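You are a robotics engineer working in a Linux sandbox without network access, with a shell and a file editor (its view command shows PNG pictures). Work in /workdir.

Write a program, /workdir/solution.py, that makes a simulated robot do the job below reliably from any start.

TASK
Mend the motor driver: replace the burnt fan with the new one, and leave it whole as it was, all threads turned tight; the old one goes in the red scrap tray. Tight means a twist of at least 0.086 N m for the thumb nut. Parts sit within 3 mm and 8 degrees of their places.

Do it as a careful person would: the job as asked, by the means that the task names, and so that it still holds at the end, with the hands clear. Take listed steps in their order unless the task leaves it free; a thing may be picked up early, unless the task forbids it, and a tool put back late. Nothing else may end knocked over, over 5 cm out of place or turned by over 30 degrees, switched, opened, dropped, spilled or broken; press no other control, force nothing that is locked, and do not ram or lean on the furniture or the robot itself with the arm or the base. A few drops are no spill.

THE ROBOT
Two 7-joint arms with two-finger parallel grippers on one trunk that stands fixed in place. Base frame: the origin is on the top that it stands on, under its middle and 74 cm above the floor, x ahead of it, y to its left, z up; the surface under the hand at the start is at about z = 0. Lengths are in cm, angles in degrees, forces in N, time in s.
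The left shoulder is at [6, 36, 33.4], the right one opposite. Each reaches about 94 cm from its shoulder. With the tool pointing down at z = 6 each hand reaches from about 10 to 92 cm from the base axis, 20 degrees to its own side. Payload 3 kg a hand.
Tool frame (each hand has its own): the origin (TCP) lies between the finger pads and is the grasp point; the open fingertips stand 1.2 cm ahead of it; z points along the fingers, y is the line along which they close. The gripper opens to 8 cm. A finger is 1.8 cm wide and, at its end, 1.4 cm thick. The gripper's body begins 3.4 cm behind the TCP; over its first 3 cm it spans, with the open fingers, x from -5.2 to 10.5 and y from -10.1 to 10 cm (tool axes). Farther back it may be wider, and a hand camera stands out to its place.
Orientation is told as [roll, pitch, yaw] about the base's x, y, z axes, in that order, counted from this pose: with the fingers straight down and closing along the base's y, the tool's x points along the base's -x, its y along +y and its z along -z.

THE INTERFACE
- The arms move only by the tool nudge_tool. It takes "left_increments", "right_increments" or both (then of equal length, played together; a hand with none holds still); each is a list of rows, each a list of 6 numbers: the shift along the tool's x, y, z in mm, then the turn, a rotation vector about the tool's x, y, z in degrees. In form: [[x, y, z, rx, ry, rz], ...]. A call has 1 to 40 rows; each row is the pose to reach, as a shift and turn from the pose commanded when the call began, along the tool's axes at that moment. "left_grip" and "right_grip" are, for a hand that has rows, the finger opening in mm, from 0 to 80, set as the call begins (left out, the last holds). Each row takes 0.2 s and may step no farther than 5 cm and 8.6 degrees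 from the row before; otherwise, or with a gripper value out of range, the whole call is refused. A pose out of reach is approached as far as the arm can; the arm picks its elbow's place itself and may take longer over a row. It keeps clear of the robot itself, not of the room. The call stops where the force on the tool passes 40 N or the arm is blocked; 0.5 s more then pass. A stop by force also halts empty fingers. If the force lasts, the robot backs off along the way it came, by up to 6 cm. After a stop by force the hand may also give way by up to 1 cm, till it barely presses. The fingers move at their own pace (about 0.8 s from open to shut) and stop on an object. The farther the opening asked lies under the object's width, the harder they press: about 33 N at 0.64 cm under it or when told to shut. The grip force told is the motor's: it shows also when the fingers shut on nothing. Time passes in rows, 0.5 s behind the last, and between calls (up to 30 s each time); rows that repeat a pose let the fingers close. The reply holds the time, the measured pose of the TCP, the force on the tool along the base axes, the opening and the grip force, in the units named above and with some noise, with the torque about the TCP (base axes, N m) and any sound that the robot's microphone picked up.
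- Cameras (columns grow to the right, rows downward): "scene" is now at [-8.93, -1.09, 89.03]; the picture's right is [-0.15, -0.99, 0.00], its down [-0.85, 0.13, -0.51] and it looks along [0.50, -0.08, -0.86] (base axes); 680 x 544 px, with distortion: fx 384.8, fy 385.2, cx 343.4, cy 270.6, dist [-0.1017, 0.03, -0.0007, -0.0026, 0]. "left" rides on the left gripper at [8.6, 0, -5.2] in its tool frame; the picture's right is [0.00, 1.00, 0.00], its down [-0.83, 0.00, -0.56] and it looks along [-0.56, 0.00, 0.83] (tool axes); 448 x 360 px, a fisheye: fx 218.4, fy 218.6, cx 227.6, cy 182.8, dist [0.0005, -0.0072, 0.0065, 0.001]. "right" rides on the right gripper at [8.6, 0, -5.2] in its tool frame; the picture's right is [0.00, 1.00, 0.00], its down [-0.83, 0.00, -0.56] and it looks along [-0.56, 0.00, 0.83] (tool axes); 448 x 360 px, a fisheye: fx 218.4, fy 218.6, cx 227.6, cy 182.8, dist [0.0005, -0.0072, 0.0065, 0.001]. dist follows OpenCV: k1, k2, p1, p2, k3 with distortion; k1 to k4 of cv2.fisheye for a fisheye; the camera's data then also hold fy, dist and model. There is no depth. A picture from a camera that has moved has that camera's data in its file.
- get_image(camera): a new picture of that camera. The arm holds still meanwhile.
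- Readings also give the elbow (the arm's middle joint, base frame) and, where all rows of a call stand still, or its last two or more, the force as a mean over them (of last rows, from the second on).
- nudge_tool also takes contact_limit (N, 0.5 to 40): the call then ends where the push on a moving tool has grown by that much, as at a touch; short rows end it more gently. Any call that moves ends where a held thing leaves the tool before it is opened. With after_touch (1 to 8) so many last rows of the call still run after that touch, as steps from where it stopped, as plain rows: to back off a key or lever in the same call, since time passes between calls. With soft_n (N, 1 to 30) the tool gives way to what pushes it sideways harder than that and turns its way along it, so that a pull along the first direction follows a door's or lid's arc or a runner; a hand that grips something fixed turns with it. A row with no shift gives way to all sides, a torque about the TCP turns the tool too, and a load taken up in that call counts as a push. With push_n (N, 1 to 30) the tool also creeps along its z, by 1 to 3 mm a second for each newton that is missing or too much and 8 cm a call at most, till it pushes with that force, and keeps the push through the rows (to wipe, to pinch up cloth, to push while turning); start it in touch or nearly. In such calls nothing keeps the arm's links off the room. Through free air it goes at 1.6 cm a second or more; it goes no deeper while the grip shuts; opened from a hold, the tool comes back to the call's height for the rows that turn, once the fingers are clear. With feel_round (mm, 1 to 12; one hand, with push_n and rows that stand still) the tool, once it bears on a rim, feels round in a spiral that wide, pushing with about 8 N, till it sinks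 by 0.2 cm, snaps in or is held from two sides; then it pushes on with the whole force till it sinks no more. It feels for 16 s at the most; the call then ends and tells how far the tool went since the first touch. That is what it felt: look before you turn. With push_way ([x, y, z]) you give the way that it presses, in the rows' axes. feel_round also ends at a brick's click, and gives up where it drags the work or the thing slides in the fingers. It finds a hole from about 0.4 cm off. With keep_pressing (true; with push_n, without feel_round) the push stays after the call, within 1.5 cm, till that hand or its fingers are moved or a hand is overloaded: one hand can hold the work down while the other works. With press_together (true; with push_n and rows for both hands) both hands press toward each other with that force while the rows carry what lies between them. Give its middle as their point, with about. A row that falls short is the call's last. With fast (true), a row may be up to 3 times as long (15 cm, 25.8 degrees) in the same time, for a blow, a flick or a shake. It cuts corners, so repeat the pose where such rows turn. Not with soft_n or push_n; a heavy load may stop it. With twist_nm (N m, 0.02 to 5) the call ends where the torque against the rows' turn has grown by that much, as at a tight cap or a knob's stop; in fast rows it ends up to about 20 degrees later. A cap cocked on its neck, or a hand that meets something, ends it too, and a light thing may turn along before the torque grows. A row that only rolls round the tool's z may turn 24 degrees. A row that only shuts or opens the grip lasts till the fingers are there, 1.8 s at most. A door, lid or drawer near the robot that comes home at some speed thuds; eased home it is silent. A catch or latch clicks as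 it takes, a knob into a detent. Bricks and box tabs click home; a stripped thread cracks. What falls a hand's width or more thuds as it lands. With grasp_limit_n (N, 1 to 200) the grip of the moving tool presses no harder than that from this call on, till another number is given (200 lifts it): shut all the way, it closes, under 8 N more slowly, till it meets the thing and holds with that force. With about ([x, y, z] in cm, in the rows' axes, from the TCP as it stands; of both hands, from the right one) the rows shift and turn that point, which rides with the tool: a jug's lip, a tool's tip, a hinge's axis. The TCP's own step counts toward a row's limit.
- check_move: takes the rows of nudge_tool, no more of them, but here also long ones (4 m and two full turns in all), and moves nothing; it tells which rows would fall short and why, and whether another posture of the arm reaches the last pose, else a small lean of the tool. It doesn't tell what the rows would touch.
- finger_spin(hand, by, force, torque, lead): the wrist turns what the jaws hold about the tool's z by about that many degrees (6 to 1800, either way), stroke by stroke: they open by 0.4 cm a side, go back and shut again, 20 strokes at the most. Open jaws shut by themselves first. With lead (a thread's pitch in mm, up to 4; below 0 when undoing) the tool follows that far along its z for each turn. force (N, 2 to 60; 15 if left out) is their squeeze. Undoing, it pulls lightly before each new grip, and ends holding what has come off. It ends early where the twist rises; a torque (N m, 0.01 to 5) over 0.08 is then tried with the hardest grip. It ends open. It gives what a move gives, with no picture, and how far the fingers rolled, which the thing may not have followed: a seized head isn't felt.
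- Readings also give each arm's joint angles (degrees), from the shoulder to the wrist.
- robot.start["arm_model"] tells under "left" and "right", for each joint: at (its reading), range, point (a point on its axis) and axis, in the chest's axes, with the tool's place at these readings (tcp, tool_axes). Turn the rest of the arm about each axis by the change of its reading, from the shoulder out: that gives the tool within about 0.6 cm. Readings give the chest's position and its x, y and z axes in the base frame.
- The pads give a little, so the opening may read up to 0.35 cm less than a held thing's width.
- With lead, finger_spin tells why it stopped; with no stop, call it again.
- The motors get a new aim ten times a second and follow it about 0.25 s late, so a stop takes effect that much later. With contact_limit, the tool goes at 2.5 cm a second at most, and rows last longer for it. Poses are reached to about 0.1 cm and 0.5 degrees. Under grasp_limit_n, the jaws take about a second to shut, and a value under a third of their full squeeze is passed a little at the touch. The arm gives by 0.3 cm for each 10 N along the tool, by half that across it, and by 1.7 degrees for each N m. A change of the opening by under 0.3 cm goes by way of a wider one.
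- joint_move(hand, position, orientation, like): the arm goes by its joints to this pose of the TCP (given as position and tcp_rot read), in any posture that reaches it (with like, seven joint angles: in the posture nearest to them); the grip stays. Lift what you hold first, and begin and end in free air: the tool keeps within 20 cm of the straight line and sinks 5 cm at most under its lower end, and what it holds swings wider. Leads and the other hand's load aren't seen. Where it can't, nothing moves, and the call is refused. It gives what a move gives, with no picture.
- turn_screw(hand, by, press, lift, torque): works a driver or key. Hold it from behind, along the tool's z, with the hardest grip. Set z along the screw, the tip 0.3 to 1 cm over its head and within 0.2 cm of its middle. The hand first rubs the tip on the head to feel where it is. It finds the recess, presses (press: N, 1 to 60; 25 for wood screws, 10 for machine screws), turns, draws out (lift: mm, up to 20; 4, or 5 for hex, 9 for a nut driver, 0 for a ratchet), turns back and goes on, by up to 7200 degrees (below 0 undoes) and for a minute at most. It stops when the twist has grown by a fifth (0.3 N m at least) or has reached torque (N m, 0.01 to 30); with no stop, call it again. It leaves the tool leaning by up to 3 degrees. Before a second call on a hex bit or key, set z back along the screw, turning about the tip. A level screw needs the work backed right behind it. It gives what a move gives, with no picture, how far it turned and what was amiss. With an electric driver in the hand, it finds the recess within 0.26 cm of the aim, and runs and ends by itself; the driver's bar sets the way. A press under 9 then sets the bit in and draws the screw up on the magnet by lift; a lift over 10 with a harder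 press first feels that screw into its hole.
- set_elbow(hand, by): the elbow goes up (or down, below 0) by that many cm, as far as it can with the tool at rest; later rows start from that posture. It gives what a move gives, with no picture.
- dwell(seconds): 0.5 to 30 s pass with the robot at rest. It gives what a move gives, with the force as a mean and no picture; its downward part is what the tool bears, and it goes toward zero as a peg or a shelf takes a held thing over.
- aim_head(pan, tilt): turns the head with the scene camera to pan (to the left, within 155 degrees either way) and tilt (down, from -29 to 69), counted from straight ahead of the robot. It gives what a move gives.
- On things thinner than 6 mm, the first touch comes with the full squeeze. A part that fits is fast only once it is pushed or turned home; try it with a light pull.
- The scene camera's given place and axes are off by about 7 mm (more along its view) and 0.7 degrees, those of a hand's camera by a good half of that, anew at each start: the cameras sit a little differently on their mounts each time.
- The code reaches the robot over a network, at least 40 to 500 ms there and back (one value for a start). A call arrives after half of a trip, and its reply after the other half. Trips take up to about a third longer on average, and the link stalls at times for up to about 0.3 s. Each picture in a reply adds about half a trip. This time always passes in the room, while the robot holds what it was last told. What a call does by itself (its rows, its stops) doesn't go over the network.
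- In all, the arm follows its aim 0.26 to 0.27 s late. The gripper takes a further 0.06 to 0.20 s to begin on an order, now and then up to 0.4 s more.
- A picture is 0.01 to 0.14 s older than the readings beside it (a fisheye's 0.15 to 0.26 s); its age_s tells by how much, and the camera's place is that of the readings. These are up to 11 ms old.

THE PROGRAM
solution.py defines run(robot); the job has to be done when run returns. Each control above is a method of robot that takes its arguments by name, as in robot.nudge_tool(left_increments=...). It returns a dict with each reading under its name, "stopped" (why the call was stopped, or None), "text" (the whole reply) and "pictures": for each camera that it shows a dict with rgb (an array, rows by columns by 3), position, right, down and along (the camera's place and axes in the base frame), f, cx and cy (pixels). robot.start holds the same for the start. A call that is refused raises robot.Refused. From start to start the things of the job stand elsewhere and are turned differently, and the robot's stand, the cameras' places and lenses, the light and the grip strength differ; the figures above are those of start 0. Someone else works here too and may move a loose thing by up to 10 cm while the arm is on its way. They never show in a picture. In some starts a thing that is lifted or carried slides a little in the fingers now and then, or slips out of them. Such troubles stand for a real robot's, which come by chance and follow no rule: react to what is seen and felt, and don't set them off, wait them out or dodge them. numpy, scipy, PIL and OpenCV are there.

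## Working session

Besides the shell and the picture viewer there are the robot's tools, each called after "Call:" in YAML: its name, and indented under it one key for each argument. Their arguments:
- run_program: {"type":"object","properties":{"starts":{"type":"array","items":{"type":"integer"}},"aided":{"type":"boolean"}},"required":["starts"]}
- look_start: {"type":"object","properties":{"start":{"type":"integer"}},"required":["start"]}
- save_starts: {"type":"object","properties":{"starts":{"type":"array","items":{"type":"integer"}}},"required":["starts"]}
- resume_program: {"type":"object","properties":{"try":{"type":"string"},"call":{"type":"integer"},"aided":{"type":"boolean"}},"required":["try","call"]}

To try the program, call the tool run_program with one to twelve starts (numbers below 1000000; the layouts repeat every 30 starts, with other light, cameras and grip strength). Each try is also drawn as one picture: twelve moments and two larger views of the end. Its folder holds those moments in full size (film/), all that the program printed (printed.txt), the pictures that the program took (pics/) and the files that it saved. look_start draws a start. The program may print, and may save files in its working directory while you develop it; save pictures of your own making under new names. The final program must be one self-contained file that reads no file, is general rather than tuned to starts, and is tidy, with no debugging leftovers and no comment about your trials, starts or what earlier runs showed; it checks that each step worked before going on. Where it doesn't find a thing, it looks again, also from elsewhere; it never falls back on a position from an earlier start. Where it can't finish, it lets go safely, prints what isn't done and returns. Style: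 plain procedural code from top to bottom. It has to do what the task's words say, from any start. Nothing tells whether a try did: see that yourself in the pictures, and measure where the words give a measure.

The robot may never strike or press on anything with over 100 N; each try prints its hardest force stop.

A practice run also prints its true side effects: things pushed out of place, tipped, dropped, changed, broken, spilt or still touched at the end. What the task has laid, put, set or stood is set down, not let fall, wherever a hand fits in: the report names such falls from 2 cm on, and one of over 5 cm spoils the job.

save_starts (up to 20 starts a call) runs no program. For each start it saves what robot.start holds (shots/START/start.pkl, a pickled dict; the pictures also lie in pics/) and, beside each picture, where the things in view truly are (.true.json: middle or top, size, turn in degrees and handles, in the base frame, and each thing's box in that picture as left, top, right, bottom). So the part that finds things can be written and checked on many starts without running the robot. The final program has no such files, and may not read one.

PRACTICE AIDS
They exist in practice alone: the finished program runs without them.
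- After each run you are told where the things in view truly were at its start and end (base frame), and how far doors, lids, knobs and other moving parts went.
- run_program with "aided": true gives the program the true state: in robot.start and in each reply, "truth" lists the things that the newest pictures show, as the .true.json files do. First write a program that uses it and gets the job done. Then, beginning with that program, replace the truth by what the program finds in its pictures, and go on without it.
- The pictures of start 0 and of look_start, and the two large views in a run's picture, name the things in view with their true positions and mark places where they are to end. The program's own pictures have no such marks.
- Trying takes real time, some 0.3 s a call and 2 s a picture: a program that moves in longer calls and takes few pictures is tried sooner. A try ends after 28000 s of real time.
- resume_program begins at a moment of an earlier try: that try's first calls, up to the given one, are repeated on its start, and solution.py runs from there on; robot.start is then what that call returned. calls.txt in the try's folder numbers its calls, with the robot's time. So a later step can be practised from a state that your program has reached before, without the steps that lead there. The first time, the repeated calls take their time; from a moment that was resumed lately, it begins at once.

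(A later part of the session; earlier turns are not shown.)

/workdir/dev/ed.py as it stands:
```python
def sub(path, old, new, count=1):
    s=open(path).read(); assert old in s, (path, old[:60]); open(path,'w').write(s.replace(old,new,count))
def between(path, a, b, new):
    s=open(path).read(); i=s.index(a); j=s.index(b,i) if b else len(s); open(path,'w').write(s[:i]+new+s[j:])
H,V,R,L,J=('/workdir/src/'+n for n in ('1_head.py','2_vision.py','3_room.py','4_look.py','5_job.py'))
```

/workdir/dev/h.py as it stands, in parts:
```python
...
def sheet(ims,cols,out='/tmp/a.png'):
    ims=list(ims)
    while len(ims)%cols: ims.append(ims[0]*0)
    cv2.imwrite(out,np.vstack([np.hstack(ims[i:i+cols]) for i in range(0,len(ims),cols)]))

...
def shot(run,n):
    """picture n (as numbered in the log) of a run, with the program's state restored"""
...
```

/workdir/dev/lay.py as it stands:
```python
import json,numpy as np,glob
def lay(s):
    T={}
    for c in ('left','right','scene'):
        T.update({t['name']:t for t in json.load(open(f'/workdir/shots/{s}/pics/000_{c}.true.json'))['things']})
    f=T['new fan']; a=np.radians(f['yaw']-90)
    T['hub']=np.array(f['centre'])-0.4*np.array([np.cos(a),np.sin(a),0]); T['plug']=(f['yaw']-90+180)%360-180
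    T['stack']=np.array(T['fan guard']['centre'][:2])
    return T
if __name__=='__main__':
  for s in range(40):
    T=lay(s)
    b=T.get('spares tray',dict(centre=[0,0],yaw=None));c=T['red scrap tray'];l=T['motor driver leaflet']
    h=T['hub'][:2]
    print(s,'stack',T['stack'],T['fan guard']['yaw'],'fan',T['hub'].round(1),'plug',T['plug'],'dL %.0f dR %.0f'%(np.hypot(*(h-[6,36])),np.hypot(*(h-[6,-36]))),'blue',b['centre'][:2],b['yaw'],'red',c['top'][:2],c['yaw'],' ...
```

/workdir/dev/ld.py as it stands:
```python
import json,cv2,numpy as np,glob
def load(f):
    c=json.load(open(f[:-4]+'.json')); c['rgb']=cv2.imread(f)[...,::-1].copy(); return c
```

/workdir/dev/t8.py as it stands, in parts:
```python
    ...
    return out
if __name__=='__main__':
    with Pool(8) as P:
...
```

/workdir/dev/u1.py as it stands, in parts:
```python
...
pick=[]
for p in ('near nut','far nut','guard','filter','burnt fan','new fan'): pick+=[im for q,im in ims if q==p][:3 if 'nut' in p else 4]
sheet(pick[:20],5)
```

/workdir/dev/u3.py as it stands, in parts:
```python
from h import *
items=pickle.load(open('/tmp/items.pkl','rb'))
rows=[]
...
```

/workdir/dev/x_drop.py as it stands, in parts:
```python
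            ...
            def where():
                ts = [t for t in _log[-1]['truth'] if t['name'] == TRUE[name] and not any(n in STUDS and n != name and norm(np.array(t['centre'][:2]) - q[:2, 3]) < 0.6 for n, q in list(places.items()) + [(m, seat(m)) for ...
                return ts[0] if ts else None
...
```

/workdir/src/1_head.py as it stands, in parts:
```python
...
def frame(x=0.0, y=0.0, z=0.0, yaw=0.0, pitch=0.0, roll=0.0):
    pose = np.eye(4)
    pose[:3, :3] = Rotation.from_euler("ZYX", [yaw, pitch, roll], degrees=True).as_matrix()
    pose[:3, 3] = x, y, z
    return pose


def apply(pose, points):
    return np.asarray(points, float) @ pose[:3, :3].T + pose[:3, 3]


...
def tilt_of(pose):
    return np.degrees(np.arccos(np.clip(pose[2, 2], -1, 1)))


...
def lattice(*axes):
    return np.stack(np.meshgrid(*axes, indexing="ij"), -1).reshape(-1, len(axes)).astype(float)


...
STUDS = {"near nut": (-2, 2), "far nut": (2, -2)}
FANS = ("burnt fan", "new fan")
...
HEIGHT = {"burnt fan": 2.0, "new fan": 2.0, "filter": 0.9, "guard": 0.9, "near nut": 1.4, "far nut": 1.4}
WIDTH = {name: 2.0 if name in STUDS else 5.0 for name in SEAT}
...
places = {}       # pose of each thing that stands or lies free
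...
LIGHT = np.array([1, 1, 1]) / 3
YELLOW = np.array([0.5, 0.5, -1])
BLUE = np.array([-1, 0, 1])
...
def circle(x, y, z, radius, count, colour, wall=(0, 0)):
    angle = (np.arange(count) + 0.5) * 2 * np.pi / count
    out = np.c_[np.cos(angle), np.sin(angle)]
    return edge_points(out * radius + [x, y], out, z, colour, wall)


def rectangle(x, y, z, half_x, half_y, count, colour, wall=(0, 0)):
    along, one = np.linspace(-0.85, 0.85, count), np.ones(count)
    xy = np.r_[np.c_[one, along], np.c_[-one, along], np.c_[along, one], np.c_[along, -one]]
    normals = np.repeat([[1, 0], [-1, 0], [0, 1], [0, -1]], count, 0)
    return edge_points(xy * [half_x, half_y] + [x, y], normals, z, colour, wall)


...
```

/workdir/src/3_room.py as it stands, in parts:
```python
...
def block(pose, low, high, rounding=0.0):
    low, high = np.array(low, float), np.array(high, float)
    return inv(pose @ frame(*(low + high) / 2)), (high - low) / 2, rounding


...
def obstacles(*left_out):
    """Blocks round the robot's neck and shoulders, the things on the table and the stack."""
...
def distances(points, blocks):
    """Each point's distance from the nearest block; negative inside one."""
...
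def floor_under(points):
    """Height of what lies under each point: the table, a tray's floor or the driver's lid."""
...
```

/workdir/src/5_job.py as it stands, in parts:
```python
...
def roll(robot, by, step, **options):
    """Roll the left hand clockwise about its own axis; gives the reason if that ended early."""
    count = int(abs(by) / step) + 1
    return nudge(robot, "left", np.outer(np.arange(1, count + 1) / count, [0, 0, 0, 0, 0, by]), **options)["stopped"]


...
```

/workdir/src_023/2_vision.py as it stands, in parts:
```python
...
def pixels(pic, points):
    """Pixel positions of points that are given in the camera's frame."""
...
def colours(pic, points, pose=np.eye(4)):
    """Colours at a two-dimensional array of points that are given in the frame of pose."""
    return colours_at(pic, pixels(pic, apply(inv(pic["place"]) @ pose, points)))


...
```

```bash
cd /workdir && grep -n -v '^ *$' runs/017_start0/printed.txt | grep -B6 -A6 -m1 "left the tool\|slipped out" | cut -c1-260; grep -n -v '^ *$' runs/023_start4/printed.txt | sed -n 124,133p | cut -c1-250;  grep -n -v '^ *$' runs/024_start18/printed.txt | sed -n 205,219p | cut -c1-330
```

```text
186:   583   resting_place new fan (([40.0,24.0,0.0,89.73,0.0,0.0] 6.00 360) ([46.0,26.0,0.0,89.73,0.0,0.0] 6.00 360)) -> [40.0,30.0,0.0,89.73,0.0,0.0] 
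187:   586   travel left [40.01,29.7,13.0,-90.28,14.6,-0.1] -> None at [40.0,29.71,13.0,-90.0,14.5,-0.1] gap 4.90 F[1.3, 0.4, -0.9] T0.0 
188:   587   picture 32 left new fan (40.0, 29.6, 11.4) y0.0 t1
189:   587   follow_slide pic -> None [0.37,-0.01,-2.61,179.98,14.6,-0.1]
190:   587   is_bare pic new fan [40.0,30.0,0.0,-90.28,0.0,0.0] -> False 
191:   587   resting_place new fan (([40.0,24.0,0.0,89.73,0.0,0.0] 6.00 360) ([46.0,26.0,0.0,89.73,0.0,0.0] 6.00 360) ([40.0,30.0,0.0,89.73,0.0,0.0] 6.00 360)) -> [46.0,32.0,0.0,89.73,0.0,0.0] 
192:   590   swing said heard: thud / stopped (left hand): the held thing left the tool; the commanded pose is now the measured one
193:   590   travel left [46.01,31.7,13.0,-90.28,14.6,-0.1] -> None at [46.0,31.71,13.02,-90.2,14.4,-0.3] gap 0.00 F[-0.3, -0.4, -0.3] T-0.02 heard: thud / stopped (left hand): the held thing left the tool; the commanded pose is now the measured one
194:   591   picture 33 left new fan (45.3, 31.0, 1.0) y-1.0 t0
195:   591   ! follow_slide pic the new fan has slipped out of the fingers
196:   591   ! put_down  the new fan has slipped out of the fingers
197:Trying again: the new fan has slipped out of the fingers.
198:   591  > pick_up new fan
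124:   495   travel left [10.0,78.0,48.0,90.0,0.0,0.0] -> None at [9.92,78.01,47.98,89.7,0.1,-0.1] j3 -3 gap 0.00 F[0.6, -1.0, -0.4] T-0.03 
125:   496   picture 18 scene fan guard (14.1, -8.8, 0.5) y-91.0 t0
126:   496   spotted pic guard 0.35 -> [14.05,-8.8,0.0,-2.24,-0.0,0.0] 
127:   496  route [[27, 4, 19, 0], [27, 4, 13, 0]] cpu 1.1 
128:   509  travel left [26.65,4.31,13.0,-0.0,-0.0,-0.0] -> None at [26.67,4.3,13.0,-0.1,0.2,0.1] j3 4 gap 0.00 F[-0.2, -1.3, -0.9] T0.01 
129:   510  picture 19 left 
130:   510  aligned_by_lid pic [22.05,1.31,-0.0,-0.0,-0.0,-0.0] -> [22.05,1.31,-0.0,0.09,-0.0,-0.0] 
131:   510  is_seated pic filter -> True 
132:   512  set_grip left 6.20 -> None at [26.67,4.31,12.96,-0.1,0.2,0.1] j3 4 gap 6.22 F[0.5, 0.5, 0.2] T-0.01 
133:   513  travel left [22.05,1.31,13.0,0.09,-0.0,-0.0] -> None at [22.11,1.31,13.05,-0.1,0.1,0.1] j3 8 gap 6.22 F[-0.5, -0.8, 0.5] T0.04 
205:   723   spotted pic new fan 0.15 -> [34.96,31.74,-0.0,-57.49,-0.0,-0.0] 
206:   723   best_grip new fan () -> (left [0.0,2.0,1.7,90.0,0.0,0.0] 6.20) 
207:   727   travel left [36.64,32.82,4.5,32.51,0.0,-0.0] -> None at [36.63,32.84,4.53,32.3,-0.1,-0.2] j3 1 gap 6.19 F[0.0, 0.9, 0.3] T-0.01 
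208:   728   picture 28 left cleaning caddy (26.0, 75.2, 1.5) y-90.0 t0
209:   730   settle left [36.69,32.83,4.0,32.26,-0.0,-0.0] -> None at [36.66,32.84,4.12,32.4,-0.1,-0.2] j3 0 gap 6.19 F[1.0, -0.3, 1.4] T-0.01 
210:   733   glide left [36.69,32.83,1.7,32.26,-0.0,-0.0] 0.30 4 -> True at [36.69,32.8,1.68,32.4,0.3,0.2] j3 -0 gap 6.19 F[-0.1, 0.8, 0.1] T-0.01 
211:   735   set_grip left 0 -> None at [36.69,32.8,1.68,32.4,0.4,0.2] j3 -0 gap 4.93 F[-0.5, 0.0, -0.2] T0.03 
212:   735   take_hold left new fan [35.0,31.76,0.0,-57.74,-0.0,0.0] [0.0,2.0,1.7,90.0,0.0,0.0] -> None [-1.97,0.0,-1.69,-90.0,0.0,0.4]
213:   737   glide left [36.69,32.8,4.68,32.4,0.4,0.2] touch=15 -> True at [36.77,32.93,4.7,32.4,0.3,0.2] j3 1 gap 4.93 F[0.5, 0.1, -0.5] T-0.02 
214:   737  route None cpu 0.0 [4.4, 8.1, 0.8, 169.8, -1.4, 2.5, 39.0]
215:   737  ! travel left [15.25,-18.21,12.69,-95.85,0.17,65.41] the left hand has no clear way
216:   737  route [[34, 16, 16, 31], [19, 8, 12, 32]] cpu 1.5 
217:   743  swing ended the left arm was stopped on its way at [20.37,8.97,12.03,32.8,-0.2,46.4] j3 -0 gap 4.94 F[1.5, 1.1, 0.9] T0.27 stops so far: 1, the hardest at 40 N / stopped (left hand): the force on the tool passed its limit at 40 N (the readings are from after the stop); the commanded pose is now the measured one goal 
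218:   743  ! travel left [18.67,8.5,11.96,31.76,0.25,50.95] the left arm was stopped on its way
219:   743  SETBACK the left arm was stopped on its way
```

```bash
cd /workdir && cat > dev/f1.py <<'EOF'
from h import *
UP=np.array([0,0,1.])
def prism(rim, low, high):
    """edge list: place, outward, colour, tangent, two face normals"""
    n=len(rim); out=rim[:,3:6]; tang=np.cross(UP,out); up=np.tile(UP,(n,1)); col=rim[:,6:9]
    rows=[np.c_[rim[:,:2],np.full(n,z),out+s*up,col,tang,s*up,out] for z,s in ((low,-1),(high,1))]
    return np.vstack(rows)
def uprights(xy, before, after, zs, colour):
    n=len(xy)
    return np.vstack([np.c_[xy,np.full(n,z),before+after,np.tile(colour,(n,1)),np.tile(UP,(n,1)),before,after] for z in zs])
def marks(shape, z, side):
    n=len(shape); return np.c_[shape[:,:2],np.full(n,z),shape[:,3:9],np.cross(UP,shape[:,3:6]),np.tile(side*UP,(n,1)),np.zeros((n,3))]
def box(h,colour,count=5):
    c=lattice([-1,1],[-1,1]); z=np.zeros(4)
    return np.r_[prism(rectangle(0,0,0,2.5,2.5,count,colour),0,h),uprights(2.47*c,np.c_[c[:,0],z,z],np.c_[z,c[:,1],z],(np.arange(round(h))+0.5)*h/round(h),colour)]
def drum(r,low,high,count,zs,colour):
    rim=circle(0,0,0,r,count,colour); n=rim[:,3:6]; nb=np.roll(n,1,0); mid=(n+nb)[:,:2]; mid*=r/norm(mid,axis=1)[:,None]
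    return np.r_[prism(rim,low,high),uprights(mid,n,nb,zs,colour)]
def both(shape,h): return np.r_[marks(shape,h,1),marks(shape,0,-1)]
def holes(colour): return np.vstack([circle(x,y,0,0.23,3,colour) for x,y in lattice([-2,2],[-2,2])])
def fan_solid(label): return np.r_[box(2,-LIGHT/0.3),marks(circle(0,0,0,1.03,12,label),2,1),marks(circle(0,0,0,1.03,6,LIGHT/0.06),0,-1),both(circle(0,0,0,2.3,8,-LIGHT/0.1),2)]
SOLIDS={'new fan':fan_solid(LIGHT/0.5),'burnt fan':fan_solid(-BLUE/0.15),
 'guard':np.r_[box(0.9,YELLOW/0.4),both(circle(0,0,0,2.235,8,-YELLOW/0.25),0.9)],
 'filter':np.r_[box(0.9,LIGHT/0.25),both(circle(0,0,0,2.13,16,BLUE/0.5-LIGHT/0.6),0.9)],
 **dict.fromkeys(STUDS,np.r_[drum(1,0.5,1.4,14,(0.65,0.95,1.25),YELLOW/0.3),drum(0.5,0,0.5,8,(0.15,),YELLOW/0.3),both(circle(0,0,0,0.2,6,-YELLOW/0.15),1.4)])}
def solid_scores(pic,solid,poses,gap):
    turns,spots=poses[:,:3,:3],poses[:,None,:3,3]
    rays=(pic['place'][:3,3]-spots)@turns-solid[:,:3]
    shows=((rays*solid[:,12:15]).sum(2)>0)!=((rays*solid[:,15:18]).sum(2)>0)
    across=np.cross(rays,solid[:,9:12]); across*=(np.sign((across*solid[:,3:6]).sum(2))/norm(across,axis=2))[...,None]
    inner,outer=(colours(pic,(solid[:,:3]+side*across)@turns.transpose(0,2,1)+spots) for side in (-gap,gap))
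    fits=np.nan_to_num(((inner-outer)*solid[:,6:9]).sum(2)).clip(-0.5,1)
    return (fits*shows).sum(1)/shows.sum(1)
def show(pic,name,pose,half=None,size=240,label=''):
    solid=SOLIDS[name]; half=half or (28 if name in STUDS else 75); sc=size/2/half
    seen=inv(pic['place'])@pose; u=np.clip(pixels(pic,apply(seen,[0,0,HEIGHT[name]/2])),0,[447,359]).astype(int)
    im=cv2.copyMakeBorder(pic['rgb'][...,::-1],200,200,200,200,0); x,y=u+200
    im=cv2.resize(im[y-half:y+half,x-half:x+half],(size,size),interpolation=cv2.INTER_CUBIC)
    rays=inv(seen)[:3,3]-solid[:,:3]; shows=((rays*solid[:,12:15]).sum(1)>0)!=((rays*solid[:,15:18]).sum(1)>0)
    for p in pixels(pic,apply(seen,solid[shows,:3])): cv2.circle(im,tuple(((p-u+half+0.5)*sc).astype(int).tolist()),2,(0,0,255),-1)
    if name in FANS:
        for p in pixels(pic,apply(seen,lattice([-3.3],[-0.8,0.8],[0,1.6]))): cv2.circle(im,tuple(((p-u+half+0.5)*sc).astype(int).tolist()),2,(0,255,0),-1)
    cv2.putText(im,label,(3,14),0,0.45,(0,255,255)); return im
def cases():
    items=pickle.load(open('/tmp/items.pkl','rb')); out={}
    for run,n,p,t in items: out.setdefault((run,p),[]).append((n,t))
    return [(run,p,[n for n,_ in v],v[-1][1]) for (run,p),v in out.items() if v[-1][1]['centre'][2]<10]
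def rotations(yaw,tilt,spin): return Rotation.from_euler('ZYZ',np.c_[yaw,tilt,spin],degrees=True).as_matrix()
def fallen(pics,name,middle,half,count,schedule):
    rng=np.random.default_rng(0); solid=SOLIDS[name]; centre=np.array([0,0,HEIGHT[name]/2])
    tilts=np.where(rng.random(count)<0.35,180*rng.integers(2,size=count),rng.uniform(0,180,count))
    turns=rotations(rng.uniform(0,360,count),tilts,0*tilts)
    spots=np.c_[middle[:2]+rng.uniform(-half,half,(count,2)),np.zeros(count)]
    spots[:,2]=floor_under(spots+rng.uniform(-1,1,(count,3))*WIDTH[name]/2)-(turns[:,2]@(solid[:,:3]-centre).T).min(1)
    blocks=obstacles(name)
    for gap,keep,copies,turn in schedule:
        free=distances(spots,blocks)>0.2; spots,turns=spots[free],turns[free]
        poses=np.tile(np.eye(4),(len(spots),1,1)); poses[:,:3,:3]=turns; poses[:,:3,3]=spots-turns@centre
        values=np.concatenate([np.mean([solid_scores(pic,solid,part,gap) for pic in pics],0) for part in np.array_split(poses,1+len(poses)//2000)])
        best=np.argsort(-values)[:keep]; pick=np.repeat(best,copies); fresh=(np.arange(len(pick))%copies>0)[:,None]
        spots=spots[pick]+fresh*rng.normal(0,gap*0.6,(len(pick),3))
        turns=Rotation.from_rotvec(fresh*rng.normal(0,turn,(len(pick),3)),degrees=True).as_matrix()@turns[pick]
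    return poses[best[0]],values[best[0]]
if __name__=='__main__':
    ims=[]; rng=np.random.default_rng(1)
    for run,name,ns,t in cases()[int(sys.argv[1]):int(sys.argv[2])]:
        pics=[shot(run,n) for n in ns]; t0=time.time(); k=0.6 if name in STUDS else 1
        sch=[(0.6*k,200,15,10),(0.45*k,100,15,8),(0.35*k,60,15,6),(0.25*k,40,20,5),(0.2,20,25,4),(0.15,10,40,3),(0.12,5,60,2),(0.1,1,1,0)]
        pose,v=fallen(pics,name,np.array(t['centre'])+rng.uniform(-2,2,3),3,8000,sch)
        c=apply(pose,[0,0,HEIGHT[name]/2]); tl=tilt_of(pose); e=abs(tl-t['tilt'])
        if name in ('guard','filter'): e=min(e,abs(180-tl-t['tilt']))
        bad=norm(c-t['centre'])>0.35 or e>8
        print(run[9:],name,ns,'true',t['tilt'],'got %.0f err %.2f v %.2f %.1fs'%(tl,norm(c-t['centre']),v,time.time()-t0),'BAD'*int(bad),flush=True)
        if bad: ims+=[show(p,name,pose,label=f'{run[9:]} {name} t{t["tilt"]} {tl:.0f}') for p in (pics*3)[:3]]
    if ims: sheet(ims[:36],6,sys.argv[3])
EOF
cd dev && export OMP_NUM_THREADS=1 && (python3 f1.py 0 32 /tmp/a.png > /tmp/o1 & python3 f1.py 32 99 /tmp/b.png > /tmp/o2; wait; cat /tmp/o1 /tmp/o2)
```

```text
12 near nut [10, 11, 12] true 0 got 23 err 0.24 v 0.65 3.9s BAD
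12 far nut [15, 16, 17] true 180 got 30 err 0.30 v 0.74 4.0s BAD
12 guard [20, 21, 22] true 180 got 177 err 0.11 v 0.96 2.2s 
12 filter [25, 26, 27] true 0 got 2 err 0.14 v 0.99 3.2s 
12 burnt fan [30, 31, 32] true 19 got 23 err 0.35 v 0.67 2.9s 
15 near nut [10, 11, 12] true 180 got 26 err 0.16 v 0.75 4.9s BAD
15 far nut [15, 16, 17] true 180 got 26 err 0.22 v 0.79 4.6s BAD
15 guard [20, 21, 22] true 180 got 1 err 0.07 v 0.96 2.6s 
15 filter [25, 26, 27] true 180 got 179 err 0.04 v 0.98 3.1s 
15 burnt fan [30, 31, 32] true 0 got 179 err 0.38 v 0.85 3.5s BAD
15 new fan [36, 37, 38] true 152 got 152 err 0.45 v 0.60 3.1s BAD
16 near nut [10, 11, 12] true 90 got 88 err 0.14 v 0.71 4.5s 
16 far nut [15, 16, 17] true 0 got 15 err 0.14 v 0.81 4.7s BAD
16 guard [20, 21, 22] true 45 got 132 err 0.08 v 0.90 2.2s 
16 new fan [34, 35, 36] true 90 got 91 err 0.40 v 0.59 3.6s BAD
17 near nut [10, 11, 12] true 35 got 32 err 0.08 v 0.73 4.6s 
17 far nut [15, 16, 17] true 90 got 83 err 0.10 v 0.64 4.8s 
17 guard [20, 21, 22] true 0 got 1 err 0.02 v 0.97 2.7s 
17 burnt fan [27, 28, 29] true 180 got 155 err 0.63 v 0.55 3.4s BAD
17 new fan [33, 34, 35] true 180 got 178 err 0.37 v 0.73 3.8s BAD
18 far nut [12, 13, 14] true 35 got 38 err 0.16 v 0.73 4.7s 
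18 filter [19, 20, 21] true 0 got 1 err 0.03 v 0.94 3.1s 
18 burnt fan [24, 25, 26] true 169 got 172 err 0.54 v 0.70 3.0s BAD
19 near nut [10, 11, 12] true 44 got 39 err 0.22 v 0.58 3.7s 
19 far nut [15, 16, 17] true 180 got 29 err 0.25 v 0.75 4.5s BAD
19 guard [20, 21, 22] true 180 got 4 err 0.08 v 0.96 1.8s 
19 filter [25, 26, 27] true 43 got 44 err 0.11 v 0.86 3.1s 
19 burnt fan [30, 31, 32] true 37 got 41 err 0.41 v 0.55 3.0s BAD
20 near nut [10, 11] true 90 got 89 err 0.16 v 0.56 2.5s 
20 far nut [14, 15, 16] true 180 got 24 err 0.22 v 0.50 4.5s BAD
20 guard [19, 20, 21] true 180 got 1 err 0.02 v 0.99 2.6s 
20 filter [24, 25, 26] true 172 got 9 err 0.12 v 0.67 2.5s 
20 burnt fan [29, 30, 31] true 131 got 132 err 0.58 v 0.78 3.6s BAD
20 new fan [42] true 126 got 125 err 0.78 v 0.62 0.8s BAD
21 near nut [10, 11, 12] true 151 got 43 err 0.54 v 0.72 3.4s BAD
21 far nut [15, 16, 17] true 0 got 23 err 0.20 v 0.75 4.3s BAD
21 guard [20, 21, 22] true 180 got 178 err 0.08 v 0.96 2.6s 
21 filter [25, 26, 27] true 90 got 65 err 0.97 v 0.53 2.8s BAD
21 burnt fan [30, 31, 32] true 0 got 177 err 0.40 v 0.80 3.3s BAD
21 new fan [43, 44, 45] true 180 got 175 err 0.49 v 0.66 3.8s BAD
22 near nut [10, 11, 12] true 180 got 26 err 0.24 v 0.74 4.4s BAD
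22 far nut [15, 16, 17] true 90 got 82 err 0.09 v 0.62 3.9s 
22 guard [20, 21, 22] true 15 got 14 err 0.07 v 0.94 2.4s 
22 filter [25, 26, 27] true 33 got 146 err 0.11 v 0.90 3.2s 
22 burnt fan [30, 31, 32] true 180 got 177 err 0.42 v 0.83 3.7s BAD
22 new fan [36, 37, 38] true 0 got 2 err 0.43 v 0.72 3.6s BAD
23 near nut [10, 11, 12] true 35 got 35 err 0.07 v 0.76 5.0s 
23 far nut [15, 16, 17] true 90 got 88 err 0.10 v 0.55 4.6s 
23 guard [20, 21, 22] true 180 got 179 err 0.04 v 0.84 2.2s 
25 far nut [12, 13, 14] true 180 got 26 err 0.22 v 0.77 5.0s BAD
25 guard [17, 18, 19] true 180 got 2 err 0.10 v 0.90 2.7s 
25 filter [22, 23, 24] true 0 got 0 err 0.06 v 0.95 3.9s 
25 burnt fan [27, 28, 29] true 180 got 178 err 0.40 v 0.83 3.5s BAD
25 new fan [33, 34, 35] true 90 got 89 err 0.46 v 0.68 3.4s BAD
26 near nut [10, 11] true 36 got 32 err 0.14 v 0.69 2.6s 
26 far nut [14, 15, 16] true 180 got 25 err 0.27 v 0.73 4.1s BAD
26 guard [19, 20, 21] true 0 got 4 err 0.06 v 0.86 2.6s 
26 filter [24, 25, 26] true 180 got 4 err 0.08 v 0.85 3.3s 
26 burnt fan [29, 30, 31] true 33 got 32 err 0.40 v 0.65 2.9s BAD
```

```bash
cd /workdir/dev && python3 - <<'EOF'
exec(open('/workdir/dev/ed.py').read())
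F='/workdir/dev/f1.py'
between(F,"def fan_solid","def solid_scores",'''def boss():
    rim=circle(0,0,0,0.5,10,YELLOW/0.3); out=rim[:,3:6]
    return np.c_[rim[:,:3],out-UP,rim[:,6:9],np.cross(UP,out),0*out-UP,out-UP]
FAN=np.r_[box(2,-LIGHT/0.3),both(np.r_[circle(0,0,0,1.03,8,LIGHT/0.08),circle(0,0,0,2.3,8,-LIGHT/0.1)],2)]
SOLIDS={'new fan':FAN,'burnt fan':FAN,
 'guard':np.r_[box(0.9,YELLOW/0.4),both(circle(0,0,0,2.235,8,-YELLOW/0.25),0.9)],
 'filter':np.r_[box(0.9,LIGHT/0.25),both(circle(0,0,0,2.13,16,BLUE/0.5-LIGHT/0.6),0.9)],
 **dict.fromkeys(STUDS,np.r_[drum(1,0.5,1.4,14,(0.65,0.95,1.25),YELLOW/0.3),boss(),both(circle(0,0,0,0.2,6,-YELLOW/0.15),1.4)])}
''')
sub(F,"        best=np.argsort(-values)","        lift=(poses[:,2,:3]@solid[:,:3].T).min(1)+poses[:,2,3]; values-=0.3*np.clip(-lift-0.1,0,None)\n        best=np.argsort(-values)")
sub(F,"bad=norm(c-t['centre'])>0.35 or e>8","bad=norm(c-t['centre'])>0.35+0.35*(name in FANS) or e>8")
sub(F,"if name in ('guard','filter'): e=","if name not in STUDS: e=")
sub(F,"        print(run[9:],name,ns","        if bad or 'nut' in name: print(run[9:],name,ns")
EOF
export OMP_NUM_THREADS=1 && (python3 f1.py 0 30 /tmp/a.png > /tmp/o1 & python3 f1.py 30 99 /tmp/b.png > /tmp/o2; wait; cat /tmp/o1 /tmp/o2)
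```

```text
12 near nut [10, 11, 12] true 0 got 6 err 0.22 v 0.82 4.1s 
12 far nut [15, 16, 17] true 180 got 174 err 0.22 v 0.96 3.8s 
15 near nut [10, 11, 12] true 180 got 178 err 0.25 v 0.96 4.5s 
15 far nut [15, 16, 17] true 180 got 10 err 0.18 v 0.98 4.3s BAD
16 near nut [10, 11, 12] true 90 got 83 err 0.17 v 0.85 4.5s 
16 far nut [15, 16, 17] true 0 got 12 err 0.13 v 0.98 4.8s BAD
17 near nut [10, 11, 12] true 35 got 32 err 0.07 v 0.89 4.6s 
17 far nut [15, 16, 17] true 90 got 97 err 0.17 v 0.70 5.0s 
18 far nut [12, 13, 14] true 35 got 31 err 0.07 v 0.87 4.6s 
19 near nut [10, 11, 12] true 44 got 37 err 0.14 v 0.70 3.7s 
19 far nut [15, 16, 17] true 180 got 178 err 0.18 v 0.96 4.3s 
20 near nut [10, 11] true 90 got 93 err 0.11 v 0.65 1.8s 
20 far nut [14, 15, 16] true 180 got 177 err 0.07 v 0.71 3.5s 
21 near nut [10, 11, 12] true 151 got 4 err 0.50 v 0.85 3.9s BAD
21 far nut [15, 16, 17] true 0 got 7 err 0.15 v 0.95 4.0s 
21 filter [25, 26, 27] true 90 got 113 err 0.90 v 0.53 3.8s BAD
22 near nut [10, 11, 12] true 180 got 1 err 0.14 v 0.94 4.3s BAD
22 far nut [15, 16, 17] true 90 got 82 err 0.18 v 0.72 4.3s 
23 near nut [10, 11, 12] true 35 got 32 err 0.07 v 0.94 4.9s 
23 far nut [15, 16, 17] true 90 got 87 err 0.14 v 0.68 5.1s 
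25 far nut [12, 13, 14] true 180 got 3 err 0.08 v 0.97 4.6s BAD
26 near nut [10, 11] true 36 got 30 err 0.06 v 0.86 2.3s 
26 far nut [14, 15, 16] true 180 got 5 err 0.07 v 0.91 4.4s BAD
```

```bash
cd /workdir/dev && python3 - <<'EOF'
exec(open('/workdir/dev/ed.py').read())
F='/workdir/dev/f1.py'
sub(F,"lift=(poses[:,2,:3]@solid[:,:3].T).min(1)+poses[:,2,3]; values-=0.3*np.clip(-lift-0.1,0,None)","pts=solid[:,:3]@poses[:,:3,:3].transpose(0,2,1)+poses[:,None,:3,3]; lift=(pts[...,2]-floor_under(pts)).min(1); values-=np.minimum(0.4*np.abs(lift),0.15)")
sub(F,"fits=np.nan_to_num(((inner-outer)*solid[:,6:9]).sum(2)).clip(-0.5,1)","fits=np.tanh(np.nan_to_num(((inner-outer)*solid[:,6:9]).sum(2))).clip(-0.5)")
sub(F,"-YELLOW/0.15),1.4)","-YELLOW/0.2),1.4)")
sub(F,"circle(0,0,0,0.2,6,","circle(0,0,0,0.2,10,")
EOF
export OMP_NUM_THREADS=1 && (python3 f1.py 0 30 /tmp/a.png > /tmp/o1 & python3 f1.py 30 99 /tmp/b.png > /tmp/o2; wait; cat /tmp/o1 /tmp/o2)
```

```text
12 near nut [10, 11, 12] true 0 got 10 err 0.14 v 0.66 4.8s BAD
12 far nut [15, 16, 17] true 180 got 176 err 0.10 v 0.80 5.0s 
15 near nut [10, 11, 12] true 180 got 177 err 0.10 v 0.80 4.8s 
15 far nut [15, 16, 17] true 180 got 175 err 0.04 v 0.88 4.4s 
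16 near nut [10, 11, 12] true 90 got 85 err 0.06 v 0.66 4.1s 
16 far nut [15, 16, 17] true 0 got 4 err 0.03 v 0.88 4.7s 
17 near nut [10, 11, 12] true 35 got 33 err 0.10 v 0.70 4.5s 
17 far nut [15, 16, 17] true 90 got 82 err 0.05 v 0.55 4.7s 
18 far nut [12, 13, 14] true 35 got 38 err 0.11 v 0.66 4.7s 
19 near nut [10, 11, 12] true 44 got 40 err 0.07 v 0.51 3.6s 
19 far nut [15, 16, 17] true 180 got 178 err 0.06 v 0.80 3.8s 
20 near nut [10, 11] true 90 got 70 err 0.05 v 0.47 2.3s BAD
20 far nut [14, 15, 16] true 180 got 175 err 0.09 v 0.55 4.1s 
21 near nut [10, 11, 12] true 151 got 155 err 0.08 v 0.73 4.1s 
21 far nut [15, 16, 17] true 0 got 5 err 0.04 v 0.86 4.3s 
21 filter [25, 26, 27] true 90 got 112 err 0.84 v 0.48 3.7s BAD
22 near nut [10, 11, 12] true 180 got 174 err 0.14 v 0.81 4.6s 
22 far nut [15, 16, 17] true 90 got 84 err 0.09 v 0.56 4.0s 
23 near nut [10, 11, 12] true 35 got 36 err 0.09 v 0.74 4.7s 
23 far nut [15, 16, 17] true 90 got 87 err 0.02 v 0.51 4.5s 
25 far nut [12, 13, 14] true 180 got 176 err 0.09 v 0.81 4.7s 
26 near nut [10, 11] true 36 got 34 err 0.06 v 0.66 2.2s 
26 far nut [14, 15, 16] true 180 got 176 err 0.09 v 0.72 3.9s 
```

```bash
cd /workdir/dev && cat > f2.py <<'EOF'
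from f1 import *
ims=[]; rng=np.random.default_rng(1)
for run,name,ns,t in cases()[int(sys.argv[1]):int(sys.argv[2])]:
    pics=[shot(run,n) for n in ns]; t0=time.time(); k=0.7 if name in STUDS else 1
    if len(pics)==3: pics=[pics[0],pics[2]]
    sch=[(0.6*k,400,12,10),(0.45*k,150,15,8),(0.35*k,60,15,6),(0.25*k,40,20,5),(0.2,20,25,4),(0.15,10,40,3),(0.12,5,60,2),(0.1,1,1,0)]
    mid=np.array(t['centre'])+rng.uniform(-6,6,3)
    pose,v=fallen(pics,name,mid,11,50000,sch)
    c=apply(pose,[0,0,HEIGHT[name]/2]); tl=tilt_of(pose)
    bad=norm(c-t['centre'])>1.5; dt=time.time()-t0
    places['x']=frame(*t['centre']); b0=blocks_of
    blocks_of=lambda n,p: [block(p,(0,0,0),(0,0,0),WIDTH[name]*0.9)] if n=='x' else b0(n,p)
    import h; h.blocks_of=blocks_of
    p2,v2=fallen(pics,name,mid,11,25000,sch); h.blocks_of=blocks_of=b0
    print(run[9:],name,'true',t['tilt'],'got %.0f err %.2f v %.2f false %.2f %.1fs'%(tl,norm(c-t['centre']),v,v2,dt),'BAD'*int(bad),flush=True)
    if bad: ims+=[show(p,name,pose,label=f'{run[9:]} {name} t{t["tilt"]} {tl:.0f}') for p in (pics*3)[:2]]
if ims: sheet(ims[:36],6,sys.argv[3])
EOF
export OMP_NUM_THREADS=1 && (timeout 560 python3 f2.py 0 30 /tmp/a.png > /tmp/o1 & timeout 560 python3 f2.py 30 99 /tmp/b.png > /tmp/o2; wait; cat /tmp/o1 /tmp/o2 | sed 's/near nut/nut/;s/far nut/nut/' | sort -k2,2 | cut -c1-80)
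```

```text
12 burnt fan true 19 got 18 err 0.40 v 0.67 false 0.44 9.2s 
15 burnt fan true 0 got 179 err 0.43 v 0.76 false 0.23 11.5s 
17 burnt fan true 180 got 179 err 0.36 v 0.46 false 0.34 8.8s 
18 burnt fan true 169 got 174 err 0.49 v 0.65 false 0.31 15.4s 
19 burnt fan true 37 got 38 err 0.40 v 0.53 false 0.29 10.8s 
20 burnt fan true 131 got 130 err 0.38 v 0.67 false 0.40 10.1s 
21 burnt fan true 0 got 178 err 0.45 v 0.73 false 0.33 9.5s 
22 burnt fan true 180 got 2 err 0.36 v 0.75 false 0.35 13.7s 
25 burnt fan true 180 got 179 err 0.40 v 0.74 false 0.36 11.6s 
26 burnt fan true 33 got 33 err 0.41 v 0.66 false 0.28 9.9s 
12 filter true 0 got 2 err 0.10 v 0.88 false 0.28 9.2s 
15 filter true 180 got 1 err 0.06 v 0.87 false 0.16 10.7s 
18 filter true 0 got 2 err 0.04 v 0.80 false 0.23 14.3s 
19 filter true 43 got 45 err 0.11 v 0.71 false 0.31 10.0s 
20 filter true 172 got 171 err 0.12 v 0.56 false 0.31 7.5s 
21 filter true 90 got 100 err 0.47 v 0.48 false 0.29 8.5s 
22 filter true 33 got 33 err 0.09 v 0.85 false 0.31 13.7s 
25 filter true 0 got 1 err 0.09 v 0.86 false 0.33 8.6s 
26 filter true 180 got 178 err 0.12 v 0.72 false 0.30 11.8s 
12 guard true 180 got 179 err 0.05 v 0.79 false 0.24 8.0s 
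15 guard true 180 got 178 err 0.08 v 0.79 false 0.30 6.5s 
16 guard true 45 got 45 err 0.04 v 0.77 false 0.30 9.1s 
17 guard true 0 got 179 err 0.05 v 0.79 false 0.16 6.4s 
19 guard true 180 got 1 err 0.09 v 0.80 false 0.23 10.6s 
20 guard true 180 got 179 err 0.04 v 0.81 false 0.19 7.7s 
21 guard true 180 got 3 err 0.07 v 0.79 false 0.30 6.0s 
22 guard true 15 got 15 err 0.12 v 0.84 false 0.18 9.7s 
23 guard true 180 got 179 err 0.05 v 0.69 false 0.19 6.9s 
25 guard true 180 got 2 err 0.06 v 0.72 false 0.20 8.1s 
26 guard true 0 got 179 err 0.07 v 0.68 false 0.20 8.1s 
15 new fan true 152 got 26 err 0.38 v 0.54 false 0.35 11.0s 
16 new fan true 90 got 89 err 0.42 v 0.64 false 0.41 11.0s 
17 new fan true 180 got 1 err 0.34 v 0.66 false 0.25 11.1s 
20 new fan true 126 got 55 err 0.58 v 0.46 false 0.61 5.4s 
21 new fan true 180 got 178 err 0.34 v 0.53 false 0.34 8.5s 
22 new fan true 0 got 0 err 0.37 v 0.64 false 0.37 11.9s 
25 new fan true 90 got 92 err 0.34 v 0.65 false 0.30 16.0s 
12 nut true 0 got 9 err 0.11 v 0.64 false 0.36 13.4s 
12 nut true 180 got 177 err 0.08 v 0.82 false 0.27 13.1s 
15 nut true 180 got 175 err 0.11 v 0.82 false 0.22 12.4s 
15 nut true 180 got 2 err 0.05 v 0.88 false 0.54 11.2s 
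16 nut true 0 got 9 err 0.06 v 0.90 false 0.37 16.3s 
16 nut true 90 got 89 err 0.07 v 0.79 false 0.38 16.3s 
17 nut true 35 got 36 err 0.10 v 0.76 false 0.34 11.0s 
17 nut true 90 got 81 err 0.03 v 0.57 false 0.10 13.2s 
18 nut true 35 got 35 err 0.08 v 0.70 false 0.18 13.2s 
19 nut true 180 got 178 err 0.07 v 0.82 false 0.28 13.5s 
19 nut true 44 got 40 err 0.08 v 0.58 false 0.22 11.6s 
20 nut true 180 got 180 err 0.02 v 0.56 false 0.45 8.3s 
20 nut true 90 got 89 err 0.12 v 0.46 false 0.25 10.0s 
21 nut true 0 got 11 err 0.10 v 0.87 false 0.44 12.3s 
21 nut true 151 got 153 err 0.05 v 0.77 false 0.19 12.4s 
22 nut true 180 got 178 err 0.09 v 0.83 false 0.10 13.1s 
22 nut true 90 got 83 err 0.12 v 0.57 false 0.38 12.6s 
23 nut true 35 got 31 err 0.04 v 0.71 false 0.02 12.9s 
23 nut true 90 got 70 err 0.07 v 0.45 false 0.22 13.9s 
25 nut true 180 got 176 err 0.08 v 0.84 false 0.18 10.9s 
26 nut true 180 got 178 err 0.05 v 0.76 false 0.41 14.7s 
26 nut true 36 got 36 err 0.09 v 0.65 false 0.33 11.5s 
```

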